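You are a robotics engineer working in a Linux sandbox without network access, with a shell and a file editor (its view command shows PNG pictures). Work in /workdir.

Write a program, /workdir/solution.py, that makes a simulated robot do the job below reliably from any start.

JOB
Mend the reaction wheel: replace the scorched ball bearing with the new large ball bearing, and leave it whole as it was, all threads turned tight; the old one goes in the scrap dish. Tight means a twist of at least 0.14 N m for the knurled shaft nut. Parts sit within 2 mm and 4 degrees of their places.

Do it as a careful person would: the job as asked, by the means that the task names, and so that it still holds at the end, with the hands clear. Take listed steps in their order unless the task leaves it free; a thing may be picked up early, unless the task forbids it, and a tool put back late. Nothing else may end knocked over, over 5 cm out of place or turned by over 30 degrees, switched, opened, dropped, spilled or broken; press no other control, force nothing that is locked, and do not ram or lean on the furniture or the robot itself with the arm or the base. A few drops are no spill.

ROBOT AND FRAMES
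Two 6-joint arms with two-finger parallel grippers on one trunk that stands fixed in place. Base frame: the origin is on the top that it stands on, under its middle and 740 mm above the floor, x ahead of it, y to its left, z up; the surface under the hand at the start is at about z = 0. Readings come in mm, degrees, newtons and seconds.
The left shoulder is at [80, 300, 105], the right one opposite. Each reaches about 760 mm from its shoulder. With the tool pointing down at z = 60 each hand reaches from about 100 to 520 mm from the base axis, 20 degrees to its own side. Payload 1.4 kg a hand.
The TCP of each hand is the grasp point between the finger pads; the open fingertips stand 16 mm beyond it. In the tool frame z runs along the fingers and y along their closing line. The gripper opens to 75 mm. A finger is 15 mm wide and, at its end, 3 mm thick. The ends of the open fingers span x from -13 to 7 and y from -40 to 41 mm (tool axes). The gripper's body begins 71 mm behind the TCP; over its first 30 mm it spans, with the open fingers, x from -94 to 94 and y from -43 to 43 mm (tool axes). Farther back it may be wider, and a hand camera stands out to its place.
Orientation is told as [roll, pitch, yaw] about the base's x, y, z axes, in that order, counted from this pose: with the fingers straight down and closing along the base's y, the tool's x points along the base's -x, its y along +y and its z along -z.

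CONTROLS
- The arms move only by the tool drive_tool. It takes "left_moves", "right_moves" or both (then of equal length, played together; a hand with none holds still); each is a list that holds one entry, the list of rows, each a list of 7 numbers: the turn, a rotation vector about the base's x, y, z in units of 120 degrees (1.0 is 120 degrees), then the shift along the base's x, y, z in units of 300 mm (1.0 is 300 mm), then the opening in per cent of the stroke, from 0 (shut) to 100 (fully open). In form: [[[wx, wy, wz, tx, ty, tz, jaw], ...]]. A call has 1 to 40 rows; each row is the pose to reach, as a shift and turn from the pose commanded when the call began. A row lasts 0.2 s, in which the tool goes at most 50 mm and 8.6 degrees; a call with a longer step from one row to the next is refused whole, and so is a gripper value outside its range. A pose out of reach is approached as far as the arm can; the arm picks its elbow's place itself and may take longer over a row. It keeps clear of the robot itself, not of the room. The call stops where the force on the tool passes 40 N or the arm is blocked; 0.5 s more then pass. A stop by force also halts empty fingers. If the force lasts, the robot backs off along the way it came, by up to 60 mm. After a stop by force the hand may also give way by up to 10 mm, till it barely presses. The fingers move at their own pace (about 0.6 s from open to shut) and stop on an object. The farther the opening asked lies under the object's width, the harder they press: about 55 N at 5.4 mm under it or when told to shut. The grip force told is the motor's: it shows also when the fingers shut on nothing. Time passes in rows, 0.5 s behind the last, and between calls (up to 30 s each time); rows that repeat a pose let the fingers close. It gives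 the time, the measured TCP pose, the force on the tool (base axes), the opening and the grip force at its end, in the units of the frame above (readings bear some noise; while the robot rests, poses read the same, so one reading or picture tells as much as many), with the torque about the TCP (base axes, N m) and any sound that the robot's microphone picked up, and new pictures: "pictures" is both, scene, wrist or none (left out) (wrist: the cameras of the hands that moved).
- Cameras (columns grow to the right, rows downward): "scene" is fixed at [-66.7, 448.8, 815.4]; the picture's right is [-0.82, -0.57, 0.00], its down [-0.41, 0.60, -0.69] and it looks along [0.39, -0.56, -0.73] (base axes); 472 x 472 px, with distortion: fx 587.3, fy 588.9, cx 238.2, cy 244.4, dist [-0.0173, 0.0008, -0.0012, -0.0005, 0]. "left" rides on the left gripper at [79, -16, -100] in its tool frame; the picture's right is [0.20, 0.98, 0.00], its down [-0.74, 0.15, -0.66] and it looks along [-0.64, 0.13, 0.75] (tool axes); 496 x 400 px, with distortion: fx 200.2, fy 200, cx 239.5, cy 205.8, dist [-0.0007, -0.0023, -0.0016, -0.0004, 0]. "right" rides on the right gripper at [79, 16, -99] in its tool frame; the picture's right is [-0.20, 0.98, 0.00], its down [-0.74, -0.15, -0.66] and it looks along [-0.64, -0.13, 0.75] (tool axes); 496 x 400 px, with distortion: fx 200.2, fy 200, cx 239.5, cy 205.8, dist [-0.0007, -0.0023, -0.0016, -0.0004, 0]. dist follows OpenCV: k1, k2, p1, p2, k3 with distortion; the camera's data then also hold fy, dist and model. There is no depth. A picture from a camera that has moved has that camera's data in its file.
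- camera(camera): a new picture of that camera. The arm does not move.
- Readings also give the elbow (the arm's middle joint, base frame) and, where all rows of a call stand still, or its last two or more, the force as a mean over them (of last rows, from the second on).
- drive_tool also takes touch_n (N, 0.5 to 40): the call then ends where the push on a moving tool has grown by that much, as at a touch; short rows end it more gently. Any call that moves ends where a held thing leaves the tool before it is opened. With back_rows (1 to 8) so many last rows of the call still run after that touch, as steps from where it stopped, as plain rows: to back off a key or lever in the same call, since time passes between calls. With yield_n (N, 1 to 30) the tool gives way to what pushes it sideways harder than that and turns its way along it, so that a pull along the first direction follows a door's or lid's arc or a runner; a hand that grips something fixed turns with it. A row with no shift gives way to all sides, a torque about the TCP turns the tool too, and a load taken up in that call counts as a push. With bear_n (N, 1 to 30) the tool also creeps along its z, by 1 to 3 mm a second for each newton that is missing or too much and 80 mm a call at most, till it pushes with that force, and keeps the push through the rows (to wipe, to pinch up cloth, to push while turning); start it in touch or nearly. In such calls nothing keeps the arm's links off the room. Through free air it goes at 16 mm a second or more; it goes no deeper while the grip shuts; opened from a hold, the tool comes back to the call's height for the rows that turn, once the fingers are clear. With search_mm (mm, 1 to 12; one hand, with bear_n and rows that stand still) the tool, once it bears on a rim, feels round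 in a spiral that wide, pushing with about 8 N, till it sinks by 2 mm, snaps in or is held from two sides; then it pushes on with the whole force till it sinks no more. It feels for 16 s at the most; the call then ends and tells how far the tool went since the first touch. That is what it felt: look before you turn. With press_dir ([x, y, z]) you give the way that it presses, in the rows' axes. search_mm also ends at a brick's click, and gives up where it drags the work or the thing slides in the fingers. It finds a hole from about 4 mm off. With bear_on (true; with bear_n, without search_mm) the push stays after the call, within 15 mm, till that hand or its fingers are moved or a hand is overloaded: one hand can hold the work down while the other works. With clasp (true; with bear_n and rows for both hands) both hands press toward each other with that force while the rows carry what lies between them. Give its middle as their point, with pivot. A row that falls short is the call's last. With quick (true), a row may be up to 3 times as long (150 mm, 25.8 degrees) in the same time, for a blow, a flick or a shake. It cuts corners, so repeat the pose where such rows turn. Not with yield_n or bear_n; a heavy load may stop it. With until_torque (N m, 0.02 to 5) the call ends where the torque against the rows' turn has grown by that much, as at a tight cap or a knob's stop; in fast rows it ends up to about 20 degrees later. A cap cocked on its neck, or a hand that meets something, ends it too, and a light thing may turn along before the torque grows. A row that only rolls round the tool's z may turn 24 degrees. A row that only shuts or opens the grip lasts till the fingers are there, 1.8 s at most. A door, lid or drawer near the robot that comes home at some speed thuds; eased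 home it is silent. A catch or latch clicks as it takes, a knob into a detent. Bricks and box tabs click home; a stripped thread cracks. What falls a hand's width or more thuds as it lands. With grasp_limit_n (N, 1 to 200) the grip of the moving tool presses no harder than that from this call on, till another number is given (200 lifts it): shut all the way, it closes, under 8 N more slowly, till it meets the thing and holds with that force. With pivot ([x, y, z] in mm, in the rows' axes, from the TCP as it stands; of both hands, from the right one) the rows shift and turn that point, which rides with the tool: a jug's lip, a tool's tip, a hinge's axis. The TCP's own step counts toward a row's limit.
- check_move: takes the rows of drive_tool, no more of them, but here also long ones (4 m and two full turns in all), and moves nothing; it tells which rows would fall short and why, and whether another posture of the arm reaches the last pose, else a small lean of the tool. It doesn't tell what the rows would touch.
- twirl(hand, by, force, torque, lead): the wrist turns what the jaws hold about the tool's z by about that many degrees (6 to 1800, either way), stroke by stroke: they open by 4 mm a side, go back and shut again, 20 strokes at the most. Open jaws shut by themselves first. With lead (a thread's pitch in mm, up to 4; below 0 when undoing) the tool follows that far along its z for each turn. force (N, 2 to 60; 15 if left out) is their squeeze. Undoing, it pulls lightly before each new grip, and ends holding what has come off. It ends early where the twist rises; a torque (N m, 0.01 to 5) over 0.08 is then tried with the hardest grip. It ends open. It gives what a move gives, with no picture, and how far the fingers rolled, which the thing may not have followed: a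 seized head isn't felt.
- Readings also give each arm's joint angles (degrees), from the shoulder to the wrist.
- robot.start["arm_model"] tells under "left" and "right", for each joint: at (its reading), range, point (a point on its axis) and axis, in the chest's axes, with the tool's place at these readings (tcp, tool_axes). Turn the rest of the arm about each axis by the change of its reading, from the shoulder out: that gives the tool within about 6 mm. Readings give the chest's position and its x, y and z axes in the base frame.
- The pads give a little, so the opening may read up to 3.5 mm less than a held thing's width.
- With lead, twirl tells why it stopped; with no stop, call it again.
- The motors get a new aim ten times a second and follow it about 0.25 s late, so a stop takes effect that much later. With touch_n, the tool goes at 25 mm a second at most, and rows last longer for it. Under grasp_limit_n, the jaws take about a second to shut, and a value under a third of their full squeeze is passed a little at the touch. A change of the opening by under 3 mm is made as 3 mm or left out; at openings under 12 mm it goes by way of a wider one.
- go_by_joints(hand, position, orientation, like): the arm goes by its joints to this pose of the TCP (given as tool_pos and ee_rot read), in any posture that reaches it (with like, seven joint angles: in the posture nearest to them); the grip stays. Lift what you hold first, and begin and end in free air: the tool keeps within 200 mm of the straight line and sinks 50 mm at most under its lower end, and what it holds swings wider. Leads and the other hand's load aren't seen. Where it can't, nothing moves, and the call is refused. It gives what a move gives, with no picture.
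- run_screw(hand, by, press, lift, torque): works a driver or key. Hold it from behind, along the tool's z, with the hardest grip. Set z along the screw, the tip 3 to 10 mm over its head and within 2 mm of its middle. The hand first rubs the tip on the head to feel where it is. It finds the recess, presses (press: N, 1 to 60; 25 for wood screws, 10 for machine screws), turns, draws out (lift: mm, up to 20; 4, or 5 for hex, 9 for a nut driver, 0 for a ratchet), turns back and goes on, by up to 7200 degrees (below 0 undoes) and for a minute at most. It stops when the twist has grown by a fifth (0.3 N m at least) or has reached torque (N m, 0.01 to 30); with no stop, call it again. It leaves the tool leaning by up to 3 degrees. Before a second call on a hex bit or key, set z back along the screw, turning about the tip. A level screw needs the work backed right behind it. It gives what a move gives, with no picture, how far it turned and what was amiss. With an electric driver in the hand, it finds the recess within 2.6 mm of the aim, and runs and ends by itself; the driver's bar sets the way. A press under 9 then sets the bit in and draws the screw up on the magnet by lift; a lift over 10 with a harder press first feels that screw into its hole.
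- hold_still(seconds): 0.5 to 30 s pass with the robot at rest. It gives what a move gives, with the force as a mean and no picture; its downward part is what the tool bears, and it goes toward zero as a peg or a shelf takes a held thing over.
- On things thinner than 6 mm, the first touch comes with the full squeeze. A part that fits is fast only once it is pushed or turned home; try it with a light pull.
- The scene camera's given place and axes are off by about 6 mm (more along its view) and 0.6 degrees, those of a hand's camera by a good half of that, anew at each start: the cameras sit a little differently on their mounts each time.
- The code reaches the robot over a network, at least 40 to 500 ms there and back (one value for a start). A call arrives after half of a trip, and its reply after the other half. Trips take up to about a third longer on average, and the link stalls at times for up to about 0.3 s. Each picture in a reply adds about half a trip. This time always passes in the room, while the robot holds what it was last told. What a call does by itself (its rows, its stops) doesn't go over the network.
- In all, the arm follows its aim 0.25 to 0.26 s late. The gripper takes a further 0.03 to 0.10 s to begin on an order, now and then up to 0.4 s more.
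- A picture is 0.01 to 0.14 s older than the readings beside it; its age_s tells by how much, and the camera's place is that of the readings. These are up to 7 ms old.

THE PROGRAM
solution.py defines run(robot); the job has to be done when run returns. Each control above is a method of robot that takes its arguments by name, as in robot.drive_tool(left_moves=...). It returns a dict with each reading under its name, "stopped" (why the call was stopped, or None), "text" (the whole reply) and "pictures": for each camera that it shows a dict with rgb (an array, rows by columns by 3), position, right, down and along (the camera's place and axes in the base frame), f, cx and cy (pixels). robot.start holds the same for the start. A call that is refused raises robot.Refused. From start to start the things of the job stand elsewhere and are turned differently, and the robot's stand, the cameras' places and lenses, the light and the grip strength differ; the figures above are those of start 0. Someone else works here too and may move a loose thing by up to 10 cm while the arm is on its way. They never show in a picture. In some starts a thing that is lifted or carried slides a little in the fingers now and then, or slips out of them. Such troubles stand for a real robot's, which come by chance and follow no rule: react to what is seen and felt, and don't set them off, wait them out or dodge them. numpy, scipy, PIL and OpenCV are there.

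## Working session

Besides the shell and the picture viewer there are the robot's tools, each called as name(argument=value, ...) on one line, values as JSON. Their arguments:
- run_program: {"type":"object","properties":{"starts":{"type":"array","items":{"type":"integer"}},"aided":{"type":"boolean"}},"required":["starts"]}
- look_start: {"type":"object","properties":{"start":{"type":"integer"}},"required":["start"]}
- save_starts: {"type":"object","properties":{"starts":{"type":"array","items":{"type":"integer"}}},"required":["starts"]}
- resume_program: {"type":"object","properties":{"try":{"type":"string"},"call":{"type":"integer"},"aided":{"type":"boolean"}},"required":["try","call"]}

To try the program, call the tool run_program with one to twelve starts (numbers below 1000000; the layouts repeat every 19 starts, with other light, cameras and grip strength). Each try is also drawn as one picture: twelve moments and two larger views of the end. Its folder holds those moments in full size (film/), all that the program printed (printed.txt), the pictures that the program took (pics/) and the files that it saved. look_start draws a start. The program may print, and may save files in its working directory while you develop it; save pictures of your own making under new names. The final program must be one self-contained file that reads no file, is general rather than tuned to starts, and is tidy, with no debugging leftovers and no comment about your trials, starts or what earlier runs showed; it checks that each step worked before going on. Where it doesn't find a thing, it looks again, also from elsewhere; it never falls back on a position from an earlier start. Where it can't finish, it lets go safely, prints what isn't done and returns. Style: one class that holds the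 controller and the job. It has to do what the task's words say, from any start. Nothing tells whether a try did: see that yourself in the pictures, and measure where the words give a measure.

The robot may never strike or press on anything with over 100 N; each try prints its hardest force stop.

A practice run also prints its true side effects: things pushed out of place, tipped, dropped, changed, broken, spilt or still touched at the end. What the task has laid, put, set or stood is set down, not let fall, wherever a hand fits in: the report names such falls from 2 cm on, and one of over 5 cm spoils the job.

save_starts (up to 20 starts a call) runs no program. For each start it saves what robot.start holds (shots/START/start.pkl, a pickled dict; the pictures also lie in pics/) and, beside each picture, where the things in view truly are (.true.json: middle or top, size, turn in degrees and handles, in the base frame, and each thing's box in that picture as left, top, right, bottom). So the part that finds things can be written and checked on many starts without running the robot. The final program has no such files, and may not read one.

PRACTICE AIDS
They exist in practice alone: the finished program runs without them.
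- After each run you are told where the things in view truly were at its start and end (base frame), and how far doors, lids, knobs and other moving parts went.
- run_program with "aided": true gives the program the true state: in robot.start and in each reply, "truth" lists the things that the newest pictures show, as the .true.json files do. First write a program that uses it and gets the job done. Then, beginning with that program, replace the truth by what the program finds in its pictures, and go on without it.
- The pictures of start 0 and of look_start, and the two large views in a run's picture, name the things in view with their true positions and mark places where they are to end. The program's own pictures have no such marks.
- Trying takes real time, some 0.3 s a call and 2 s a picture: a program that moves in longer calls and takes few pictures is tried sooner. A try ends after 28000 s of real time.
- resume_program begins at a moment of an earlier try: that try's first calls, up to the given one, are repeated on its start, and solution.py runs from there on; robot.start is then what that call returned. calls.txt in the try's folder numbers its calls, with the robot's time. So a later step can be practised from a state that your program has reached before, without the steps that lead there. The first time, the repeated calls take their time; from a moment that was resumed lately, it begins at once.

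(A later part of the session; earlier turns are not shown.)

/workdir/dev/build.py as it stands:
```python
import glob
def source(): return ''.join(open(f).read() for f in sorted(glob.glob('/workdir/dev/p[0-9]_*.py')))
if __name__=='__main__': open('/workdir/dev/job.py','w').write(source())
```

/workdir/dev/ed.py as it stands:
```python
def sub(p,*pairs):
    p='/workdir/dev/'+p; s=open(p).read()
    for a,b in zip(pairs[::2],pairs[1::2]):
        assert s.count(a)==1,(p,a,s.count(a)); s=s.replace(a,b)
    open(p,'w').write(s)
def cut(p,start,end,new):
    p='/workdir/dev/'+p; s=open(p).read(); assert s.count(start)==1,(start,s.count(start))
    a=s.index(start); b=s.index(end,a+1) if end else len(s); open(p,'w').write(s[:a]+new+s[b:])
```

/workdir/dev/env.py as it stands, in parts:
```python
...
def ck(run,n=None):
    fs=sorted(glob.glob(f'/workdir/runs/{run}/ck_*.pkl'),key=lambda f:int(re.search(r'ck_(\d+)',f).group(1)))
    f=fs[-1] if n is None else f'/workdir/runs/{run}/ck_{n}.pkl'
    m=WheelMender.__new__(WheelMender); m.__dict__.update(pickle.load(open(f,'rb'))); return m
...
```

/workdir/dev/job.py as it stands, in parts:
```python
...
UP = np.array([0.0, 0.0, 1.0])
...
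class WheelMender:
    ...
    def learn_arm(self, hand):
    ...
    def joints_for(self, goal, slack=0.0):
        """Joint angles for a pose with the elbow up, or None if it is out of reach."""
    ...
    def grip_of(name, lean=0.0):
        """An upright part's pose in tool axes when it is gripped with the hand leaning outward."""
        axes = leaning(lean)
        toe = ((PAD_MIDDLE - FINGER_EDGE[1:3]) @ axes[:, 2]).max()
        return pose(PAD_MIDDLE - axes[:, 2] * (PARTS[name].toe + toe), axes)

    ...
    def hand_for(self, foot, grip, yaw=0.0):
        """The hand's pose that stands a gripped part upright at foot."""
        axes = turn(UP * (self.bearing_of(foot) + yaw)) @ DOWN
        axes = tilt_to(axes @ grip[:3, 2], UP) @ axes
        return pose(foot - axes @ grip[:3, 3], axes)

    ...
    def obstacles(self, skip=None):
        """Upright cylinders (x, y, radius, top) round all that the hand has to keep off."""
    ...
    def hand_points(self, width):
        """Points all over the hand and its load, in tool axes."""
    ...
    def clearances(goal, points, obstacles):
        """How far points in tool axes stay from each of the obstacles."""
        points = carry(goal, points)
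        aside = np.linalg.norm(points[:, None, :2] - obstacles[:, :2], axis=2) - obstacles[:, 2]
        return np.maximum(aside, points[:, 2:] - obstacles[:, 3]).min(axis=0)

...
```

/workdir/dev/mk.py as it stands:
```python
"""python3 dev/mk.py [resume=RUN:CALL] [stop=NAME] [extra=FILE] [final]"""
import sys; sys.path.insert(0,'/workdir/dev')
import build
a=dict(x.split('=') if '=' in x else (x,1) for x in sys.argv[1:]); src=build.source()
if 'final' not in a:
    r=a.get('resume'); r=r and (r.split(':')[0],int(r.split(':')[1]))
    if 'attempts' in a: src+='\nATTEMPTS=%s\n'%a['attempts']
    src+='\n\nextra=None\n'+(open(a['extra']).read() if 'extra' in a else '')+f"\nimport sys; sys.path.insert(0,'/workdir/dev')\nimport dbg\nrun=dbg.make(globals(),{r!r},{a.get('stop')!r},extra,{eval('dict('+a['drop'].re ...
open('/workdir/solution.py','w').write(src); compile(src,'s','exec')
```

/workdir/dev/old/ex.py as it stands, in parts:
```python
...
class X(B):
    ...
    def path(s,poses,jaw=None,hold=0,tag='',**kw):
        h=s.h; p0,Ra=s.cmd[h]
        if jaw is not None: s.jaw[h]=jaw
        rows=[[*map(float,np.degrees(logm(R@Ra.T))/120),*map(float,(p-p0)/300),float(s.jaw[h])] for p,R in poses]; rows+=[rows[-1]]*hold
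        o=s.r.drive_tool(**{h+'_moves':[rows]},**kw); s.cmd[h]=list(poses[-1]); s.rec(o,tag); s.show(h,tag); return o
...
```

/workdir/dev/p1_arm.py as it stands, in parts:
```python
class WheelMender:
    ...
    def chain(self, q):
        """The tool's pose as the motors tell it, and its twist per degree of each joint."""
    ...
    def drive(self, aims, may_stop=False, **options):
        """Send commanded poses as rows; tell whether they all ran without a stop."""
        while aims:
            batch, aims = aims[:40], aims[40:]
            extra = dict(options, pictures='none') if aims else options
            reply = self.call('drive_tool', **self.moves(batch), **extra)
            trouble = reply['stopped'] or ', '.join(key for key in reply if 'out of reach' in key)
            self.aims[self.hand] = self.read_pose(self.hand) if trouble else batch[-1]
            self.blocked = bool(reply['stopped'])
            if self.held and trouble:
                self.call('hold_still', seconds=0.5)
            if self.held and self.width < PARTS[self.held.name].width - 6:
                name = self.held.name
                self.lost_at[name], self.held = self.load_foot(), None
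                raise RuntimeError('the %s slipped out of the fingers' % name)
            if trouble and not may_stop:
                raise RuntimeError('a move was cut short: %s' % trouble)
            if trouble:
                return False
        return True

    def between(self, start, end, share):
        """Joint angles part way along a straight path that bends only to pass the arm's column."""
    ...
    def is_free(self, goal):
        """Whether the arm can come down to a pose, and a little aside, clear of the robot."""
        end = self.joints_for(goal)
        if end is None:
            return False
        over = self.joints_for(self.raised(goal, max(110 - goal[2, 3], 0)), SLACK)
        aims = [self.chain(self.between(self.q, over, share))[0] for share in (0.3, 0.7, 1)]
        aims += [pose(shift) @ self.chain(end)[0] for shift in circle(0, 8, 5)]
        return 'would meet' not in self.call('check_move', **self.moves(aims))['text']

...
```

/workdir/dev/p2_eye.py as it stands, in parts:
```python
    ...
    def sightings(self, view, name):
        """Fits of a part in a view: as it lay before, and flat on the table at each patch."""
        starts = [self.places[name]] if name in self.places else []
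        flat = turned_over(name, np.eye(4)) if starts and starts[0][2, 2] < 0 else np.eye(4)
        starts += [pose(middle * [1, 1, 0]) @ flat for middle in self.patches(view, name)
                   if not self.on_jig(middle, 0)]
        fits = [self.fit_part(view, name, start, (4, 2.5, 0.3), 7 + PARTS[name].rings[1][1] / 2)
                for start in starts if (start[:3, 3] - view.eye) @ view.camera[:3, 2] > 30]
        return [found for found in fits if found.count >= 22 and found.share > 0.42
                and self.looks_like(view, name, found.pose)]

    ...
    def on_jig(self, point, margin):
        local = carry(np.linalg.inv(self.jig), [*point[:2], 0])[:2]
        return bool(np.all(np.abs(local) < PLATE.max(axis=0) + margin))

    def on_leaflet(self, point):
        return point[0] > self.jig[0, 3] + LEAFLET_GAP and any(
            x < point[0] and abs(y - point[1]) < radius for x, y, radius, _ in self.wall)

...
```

View /tmp/a.png

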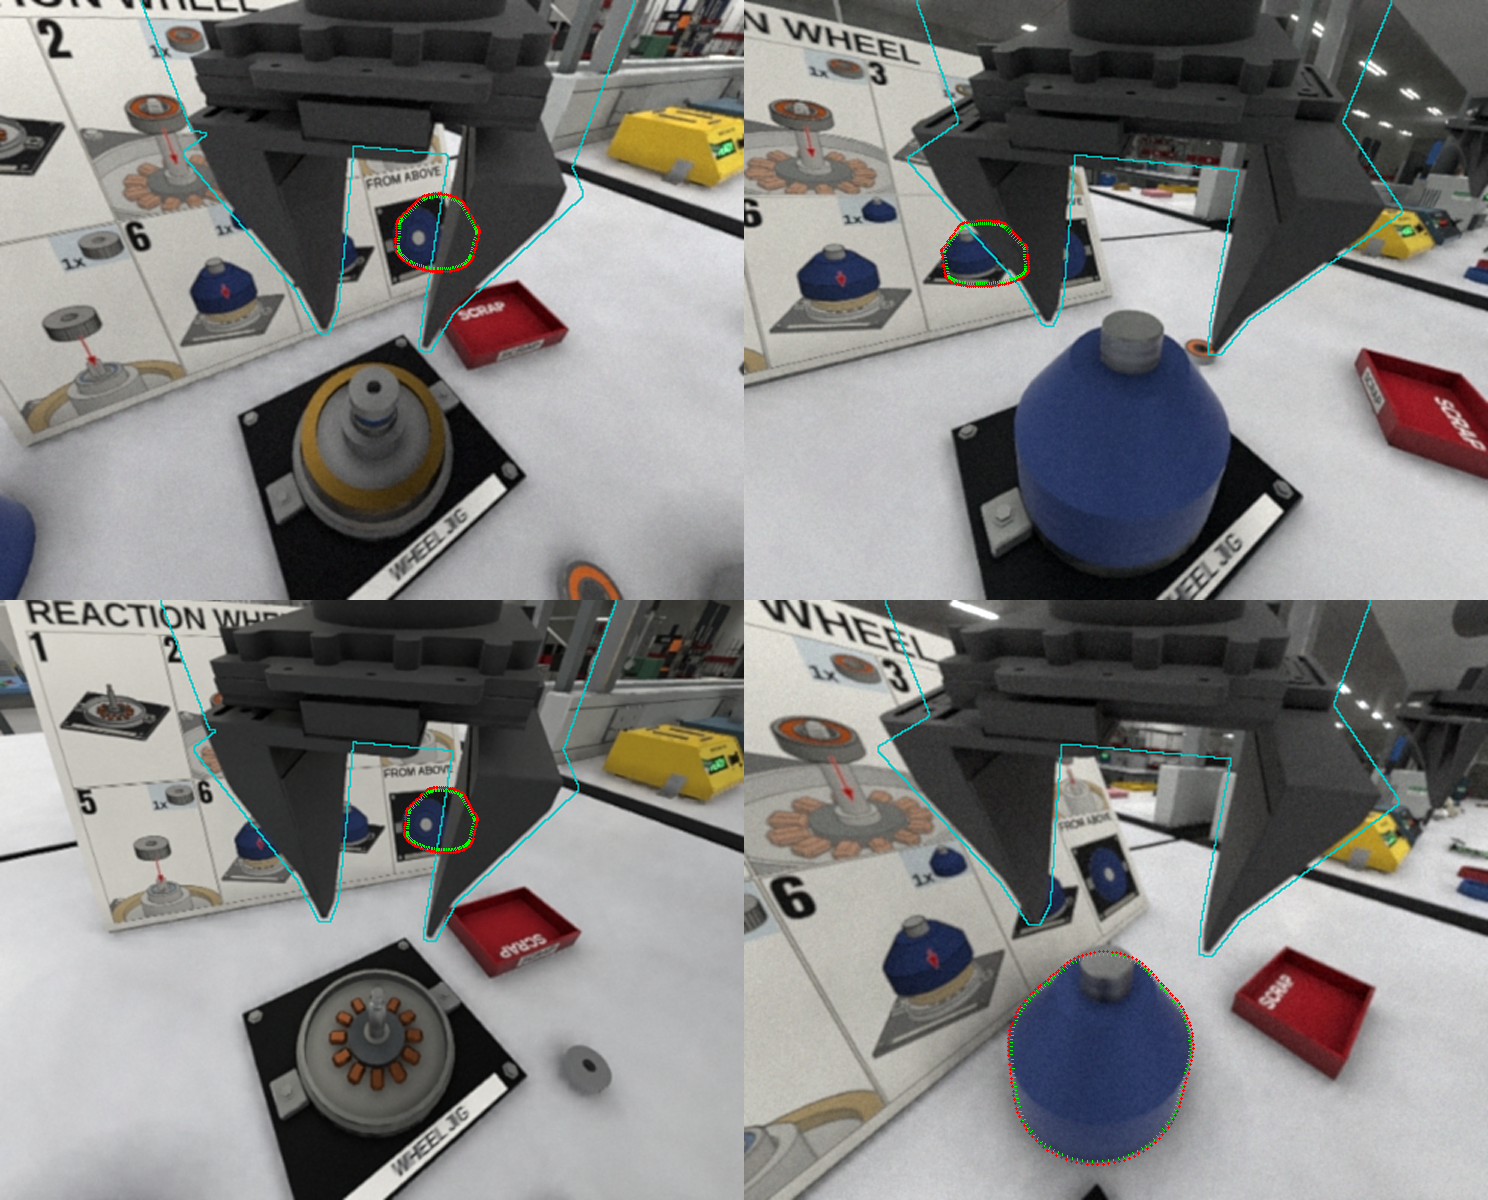

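```bash
cd /workdir/dev; python3 - <<'EOF'
from ed import *
sub('p2_eye.py','''                   if not self.on_jig(middle, 0)]
''','''                   if not self.on_jig(middle, 0) and not self.on_leaflet(middle)]
''')
EOF
grep -n "Trying\|##\|==\|Stopped\|!!" ../runs/053_start131/log.txt | cut -c1-260 | sed -n 1,60p
```

```text
1:== find the things: checkpoint 0 t=0 bias [0.00 0.00 0.00 0.00 0.00 0.00] lag [0.45 0.70 0.60 0.30 0.50 0.65] err [0.0 0.0 0.0 0.0 0.0 0.0] jig [0.0 0.0 0.0] {}
22:== take the cover off: checkpoint 6 t=13 bias [0.12 -0.22 -0.02 -0.11 0.05 0.13] lag [0.50 0.48 0.61 0.15 0.48 0.58] err [0.2 -0.2 -1.0 -2.5 1.9 -0.6] jig [284.9 83.7 0.1] {'dish': '[30 -184]', 'new bearing': '[-141 -32]'}
29:   !! 10 None ['heard: pop']
39:== take the nut off: checkpoint 16 t=37 bias [0.39 -0.25 0.15 -0.48 0.16 0.42] lag [0.23 0.46 0.76 0.36 0.35 0.52] err [0.2 -0.0 -1.1 -2.4 2.0 -0.5] jig [285.0 83.7 0.2] {'dish': '[30 -184]', 'new bearing': '[-141 -32]', 'cover': '[25 166]'}
117:== take the flywheel off: checkpoint 61 t=144 bias [0.05 0.02 -0.20 0.12 0.01 -0.06] lag [0.30 0.66 0.45 0.15 0.28 0.56] err [0.2 -0.1 -0.9 -2.5 1.9 -0.6] jig [284.6 83.3 0.2] {'dish': '[30 -183]', 'new bearing': '[-141 -31]', 'cover': '[25 167]', 'nut': '
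138:== scrap the old bearing: checkpoint 75 t=167 bias [0.01 -0.08 -0.24 0.06 -0.11 -0.19] lag [0.32 0.71 0.43 0.26 0.34 0.54] err [0.2 -0.1 -0.9 -2.5 2.0 -0.5] jig [284.7 83.4 0.2] {'dish': '[30 -184]', 'new bearing': '[-141 -31]', 'cover': '[25 167]', 'nut':
150:## drop old bearing at [-2 2 86] call 84
151:Trying again, as the old bearing slipped out of the fingers.
152:== recover: checkpoint 86 t=185 bias [0.03 -0.13 -0.04 0.06 0.08 -0.01] lag [0.33 0.69 0.54 0.26 0.29 0.43] err [0.2 -0.1 -0.8 -2.5 2.0 -0.5] jig [284.5 83.4 0.2] {'dish': '[30 -183]', 'new bearing': '[-141 -32]', 'cover': '[26 167]', 'nut': '[-95 -119]', 
160:== recovered: checkpoint 89 t=189 bias [0.03 -0.10 -0.02 0.03 0.08 -0.03] lag [0.33 0.67 0.55 0.28 0.29 0.44] err [0.2 -0.1 -0.8 -2.5 2.0 -0.5] jig [284.6 83.4 0.2] {'dish': '[30 -184]', 'new bearing': '[-141 -32]', 'cover': '[25 167]', 'nut': '[-95 -119]'
168:## inspect old bearing 89-95 at [-2 0] est - true [-151 155 5] tilt 0
185:## inspect old bearing 107-112 at [-153 156] est [-153 156 7] tilt 2 true [-151 155 5] tilt 0
186:## hold old bearing yaw 60 lean -35
187:   !! 271 None ["left hand out of reach, approached as far as the arm can: row 14 (row 14: the arm would meet the robot's body; short by 19.0 mm and 7.0 degrees)"]
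188:Trying again, as a move was cut short: left hand out of reach, approached as far as the arm can.
189:== recover: checkpoint 271 t=258 bias [0.12 -0.19 -0.03 -0.11 -0.05 -0.05] lag [0.41 0.42 0.72 0.22 0.33 0.35] err [0.2 -0.0 -0.8 -2.6 1.9 -0.6] jig [284.7 83.2 0.2] {'dish': '[30 -183]', 'new bearing': '[-141 -31]', 'cover': '[25 167]', 'nut': '[-95 -119]
193:== recovered: checkpoint 273 t=261 bias [0.12 -0.19 -0.03 -0.11 -0.05 -0.05] lag [0.41 0.42 0.72 0.22 0.33 0.35] err [0.2 -0.0 -0.8 -2.6 1.9 -0.6] jig [284.7 83.2 0.2] {'dish': '[30 -183]', 'new bearing': '[-141 -31]', 'cover': '[25 167]', 'nut': '[-95 -11
195:## hold old bearing yaw 60 lean -35
196:   !! 432 None ["left hand out of reach, approached as far as the arm can: row 8 (row 8: the arm would meet the robot's body; short by 13.0 mm and 5.0 degrees)"]
197:Trying again, as a move was cut short: left hand out of reach, approached as far as the arm can.
198:== recover: checkpoint 432 t=283 bias [0.12 -0.19 -0.03 -0.11 -0.05 -0.05] lag [0.41 0.42 0.72 0.22 0.33 0.35] err [0.2 -0.0 -0.8 -2.6 1.9 -0.6] jig [284.7 83.2 0.2] {'dish': '[30 -183]', 'new bearing': '[-141 -31]', 'cover': '[25 167]', 'nut': '[-95 -119]
202:== recovered: checkpoint 434 t=286 bias [0.12 -0.19 -0.03 -0.11 -0.05 -0.05] lag [0.41 0.42 0.72 0.22 0.33 0.35] err [0.2 -0.0 -0.8 -2.6 1.9 -0.6] jig [284.7 83.2 0.2] {'dish': '[30 -183]', 'new bearing': '[-141 -31]', 'cover': '[25 167]', 'nut': '[-95 -11
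204:## hold old bearing yaw 60 lean -35
205:   !! 593 None ["left hand out of reach, approached as far as the arm can: row 5 (row 5: the arm would meet the robot's body; short by 16.0 mm and 5.0 degrees)"]
206:Trying again, as a move was cut short: left hand out of reach, approached as far as the arm can.
207:== recover: checkpoint 593 t=307 bias [0.12 -0.19 -0.03 -0.11 -0.05 -0.05] lag [0.41 0.42 0.72 0.22 0.33 0.35] err [0.2 -0.0 -0.8 -2.6 1.9 -0.6] jig [284.7 83.2 0.2] {'dish': '[30 -183]', 'new bearing': '[-141 -31]', 'cover': '[25 167]', 'nut': '[-95 -119]
211:== recovered: checkpoint 595 t=310 bias [0.12 -0.19 -0.03 -0.11 -0.05 -0.05] lag [0.41 0.42 0.72 0.22 0.33 0.35] err [0.2 -0.0 -0.8 -2.6 1.9 -0.6] jig [284.7 83.2 0.2] {'dish': '[30 -183]', 'new bearing': '[-141 -31]', 'cover': '[25 167]', 'nut': '[-95 -11
213:## hold old bearing yaw 60 lean -35
214:   !! 754 None ["left hand out of reach, approached as far as the arm can: row 6 (row 6: the arm would meet the robot's body; short by 14.0 mm and 5.0 degrees)"]
215:Stopped, as a move was cut short: left hand out of reach, approached as far as the arm can. Not done: scrap the old bearing, fit the new bearing, fit the flywheel, fit the small bearing, tighten the nut, fit the cover, see that the old bearing is still in 
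218:== end: checkpoint 756 t=334 bias [0.12 -0.19 -0.03 -0.11 -0.05 -0.05] lag [0.41 0.42 0.72 0.22 0.33 0.35] err [0.2 -0.0 -0.8 -2.6 1.9 -0.6] jig [284.7 83.2 0.2] {'dish': '[30 -183]', 'new bearing': '[-141 -31]', 'cover': '[25 167]', 'nut': '[-95 -119]', '
```

```bash
cd /workdir/dev; python3 - <<'EOF'
from ed import *
sub('p1_arm.py','''                raise RuntimeError('a move was cut short: %s' % trouble)
''','''                kind = RuntimeError if self.blocked or self.held else LookupError
                raise kind('a move was cut short: %s' % trouble)
''',
'''        aims = [self.chain(self.between(self.q, over, share))[0] for share in (0.3, 0.7, 1)]
''','''        aims = [self.chain(self.between(*ends, share))[0]
                for ends in ((self.q, over), (over, end)) for share in (0.3, 0.7, 1)]
''')
EOF
cd ..; python3 dev/mk.py resume=053_start131:89
```

```text
(no output)
```

resume_program(try="053_start131", call=89, aided=true)

```text
start 131: the program ran to its end; ended at 902 s after 1806 calls; force stops 0; side effects: rw worn was dropped, not set down; picture: runs/054_start131/film.png
truly, at the start (base frame, mm): large ball bearing middle [129.0, 48.0, 5.0], turned 164.0 degrees; wheel cover middle [270.0, 80.0, 61.0], turned -90.0 degrees; scrap dish inside top [298.0, -102.0, 4.0], turned 81.0 degrees; scrap dish middle [298.0, -102.0, 11.0], turned 81.0 degrees; leaflet middle [550.0, 29.0, 133.0], turned -103.0 degrees
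truly, at the end (base frame, mm): large ball bearing middle [129.0, 48.0, 5.0], turned 164.0 degrees; flywheel middle [272.0, 420.0, 15.0], turned -17.0 degrees; knurled shaft nut middle [176.0, -39.0, 7.0], turned 178.0 degrees; wheel cover middle [219.0, 269.0, 43.0], turned -59.0 degrees; scorched ball bearing middle [119.0, 235.0, 5.0], turned -127.0 degrees; scrap dish inside top [298.0, -102.0, 4.0], turned 81.0 degrees; metal wrist band middle [197.0, -720.0, 30.0], turned -90.0 degrees; scrap dish middle [298.0, -102.0, 11.0], turned 81.0 degrees; wrist band tester test button middle [347.0, -835.0, 83.0], slid to -0.0 (shut 0.0, open 5.0); metal wrist band middle [197.0, -862.0, 30.0], turned -60.0 degrees; leaflet middle [550.0, 29.0, 133.0], turned -103.0 degrees
truly, parts that move: wrist band tester test button slides from 0 (shut) to 5 (open) mm: -0 at the start, -0 to -0 on the way, -0 at the end
ut of reach.
== recover: checkpoint 592 t=350 bia
## inspect old bearing 601-608 at [-135 154] est [-155 159 10] tilt 3 true [-151 155 5] tilt 0
The other hand could not help, as the old bearing is out of reach.
## inspect old bearing 633-633 at [-173 161] est - true [-151 155 5] tilt 0
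## inspect old bearing 635-641 at [-153 156] est [-153 156 5] tilt 2 true [-151 155 5] tilt 0
Trying again, as the old bearing is out of reach.
== recover: checkpoint 853 t=453 bia
## inspect old bearing 862-869 at [-136 154] est [-154 158 10] tilt 3 true [-151 155 5] tilt 0
The other hand could not help, as the old bearing is out of reach.
## inspect old bearing 894-894 at [-172 161] est - true [-151 155 5] tilt 0
## inspect old bearing 896-901 at [-153 156] est [-153 155 7] tilt 2 true [-151 155 5] tilt 0
Trying again, as the old bearing is out of reach.
== recover: checkpoint 1113 t=559 bi
## inspect old bearing 1122-1129 at [-136 153] est [-154 158 11] tilt 2 true [-151 155 5] tilt 0
The other hand could not help, as the old bearing is out of reach.
## inspect old bearing 1154-1154 at [-172 161] est - true [-151 155 5] tilt 0
## inspect old bearing 1156-1161 at [-153 156] est [-153 156 6] tilt 2 true [-151 155 5] tilt 0
Trying again, as the old bearing is out of reach.
== recover: checkpoint 1373 t=663 bi
## inspect old bearing 1382-1389 at [-137 153] est [-153 158 10] tilt 3 true [-151 155 5] tilt 0
The other hand could not help, as the old bearing is out of reach.
## inspect old bearing 1414-1414 at [-169 162] est - true [-151 155 5] tilt 0
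## inspect old bearing 1416-1421 at [-153 156] est [-154 156 7] tilt 2 true [-151 155 5] tilt 0
Trying again, as the old bearing is out of reach.
== recover: checkpoint 1633 t=764 bi
## inspect old bearing 1642-1649 at [-136 153] est [-155 159 10] tilt 3 true [-151 155 5] tilt 0
The other hand could not help, as the old bearing is out of reach.
## inspect old bearing 1674-1674 at [-173 162] est - true [-151 155 5] tilt 0
## inspect old bearing 1676-1681 at [-153 156] est [-154 156 7] tilt 2 true [-151 155 5] tilt 0
Stopped, as the old bearing is out of reach. Not done: scrap the old bearing, fit the new bearing, fit the flywheel, fit the small bearing, tighten the nut, fit the cover, see that the old bearing is 
   TRUTH large bal [-141 -32] z0 tilt0 | wheel cov [-51 189] z0 tilt0 | scrap dis [28 -182] z0 tilt0 | flywheel [2 340] z0 tilt0 | small bal [2 340] z27 tilt0 | knurled s [-94 -119] z0 tilt0 | scorched  [-151 155] z0 tilt0
```

```bash
cd /workdir; sed -n '608,634p' runs/054_start131/calls.txt | cut -c1-250; cat > /tmp/h.py <<'EOF'
import sys; sys.path.insert(0,'/workdir/dev')
from env import *
m=ck('054_start131',592)
m.learn_arm('right'); m.error[18:]=[284.7,83.2,.2]
foot=np.array([130,240,0.])
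ob=m.obstacles('old bearing'); pts=m.hand_points(52)
for lean in range(-35,66,10):
    g=m.grip_of('old bearing',lean)
    print(lean,[ (yaw,int(m.clearances(m.hand_for(foot,g,yaw),pts,ob).min())) for yaw in range(-105,106,15) if all(m.joints_for(m.hand_for(foot+UP*h,g,yaw)) is not None for h in (0,30))])
EOF
python3 /tmp/h.py
```

```text
608 418.7 s drive_tool
609 419.9 s check_move
610 420.0 s check_move
611 420.1 s check_move
612 420.3 s check_move
613 420.5 s check_move
614 420.6 s check_move
615 420.8 s check_move
616 420.9 s check_move
617 421.1 s check_move
618 421.2 s check_move
619 421.3 s check_move
620 421.5 s check_move
621 421.6 s check_move
622 421.7 s check_move
623 421.9 s check_move
624 422.1 s check_move
625 422.3 s check_move
626 422.4 s check_move
627 422.6 s check_move
628 422.8 s check_move
629 422.9 s check_move
630 423.1 s check_move
631 424.1 s drive_tool
632 426.9 s drive_tool
633 433.2 s drive_tool
634 435.5 s check_move
-35 []
-25 []
-15 []
-5 []
5 []
15 []
25 [(-45, -25), (-30, -23), (-15, -36), (0, -46), (15, -52), (30, -38), (45, -28)]
35 [(-60, -33), (-45, -25), (-30, -31), (-15, -36), (0, -44), (15, -34), (30, -20), (45, -11), (60, -4)]
45 [(-60, -33), (-45, -31), (-30, -31), (-15, -35), (0, -30), (15, -15), (30, -15), (45, -15), (60, -15)]
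55 [(-60, -36), (-45, -33), (-30, -31), (-15, -25), (0, -12), (15, 0), (30, -24), (45, -30), (60, -30)]
65 [(-60, -41), (-45, -33), (-30, -24), (-15, -9), (0, -7), (15, -1), (30, -24), (45, -36), (60, -36)]
```

View /workdir/runs/054_start131/film.png

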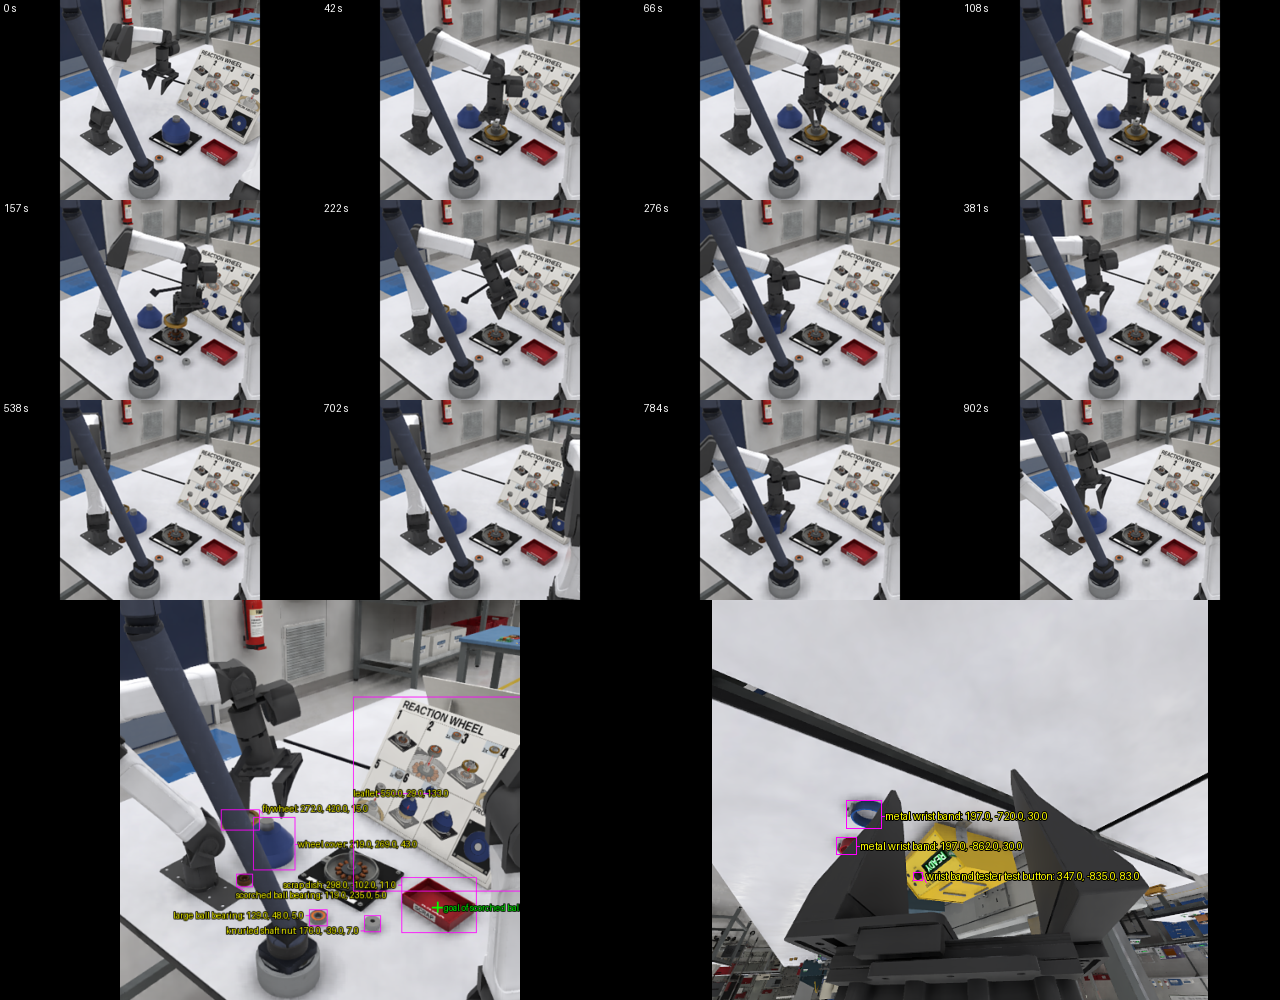

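```bash
cd /workdir; python3 dev/mk.py drop=cover:0.5,flywheel:0.3,old:0.3,new:0.3,nut:0.3,max:2,rows:30,salt:7
```

```text
(no output)
```

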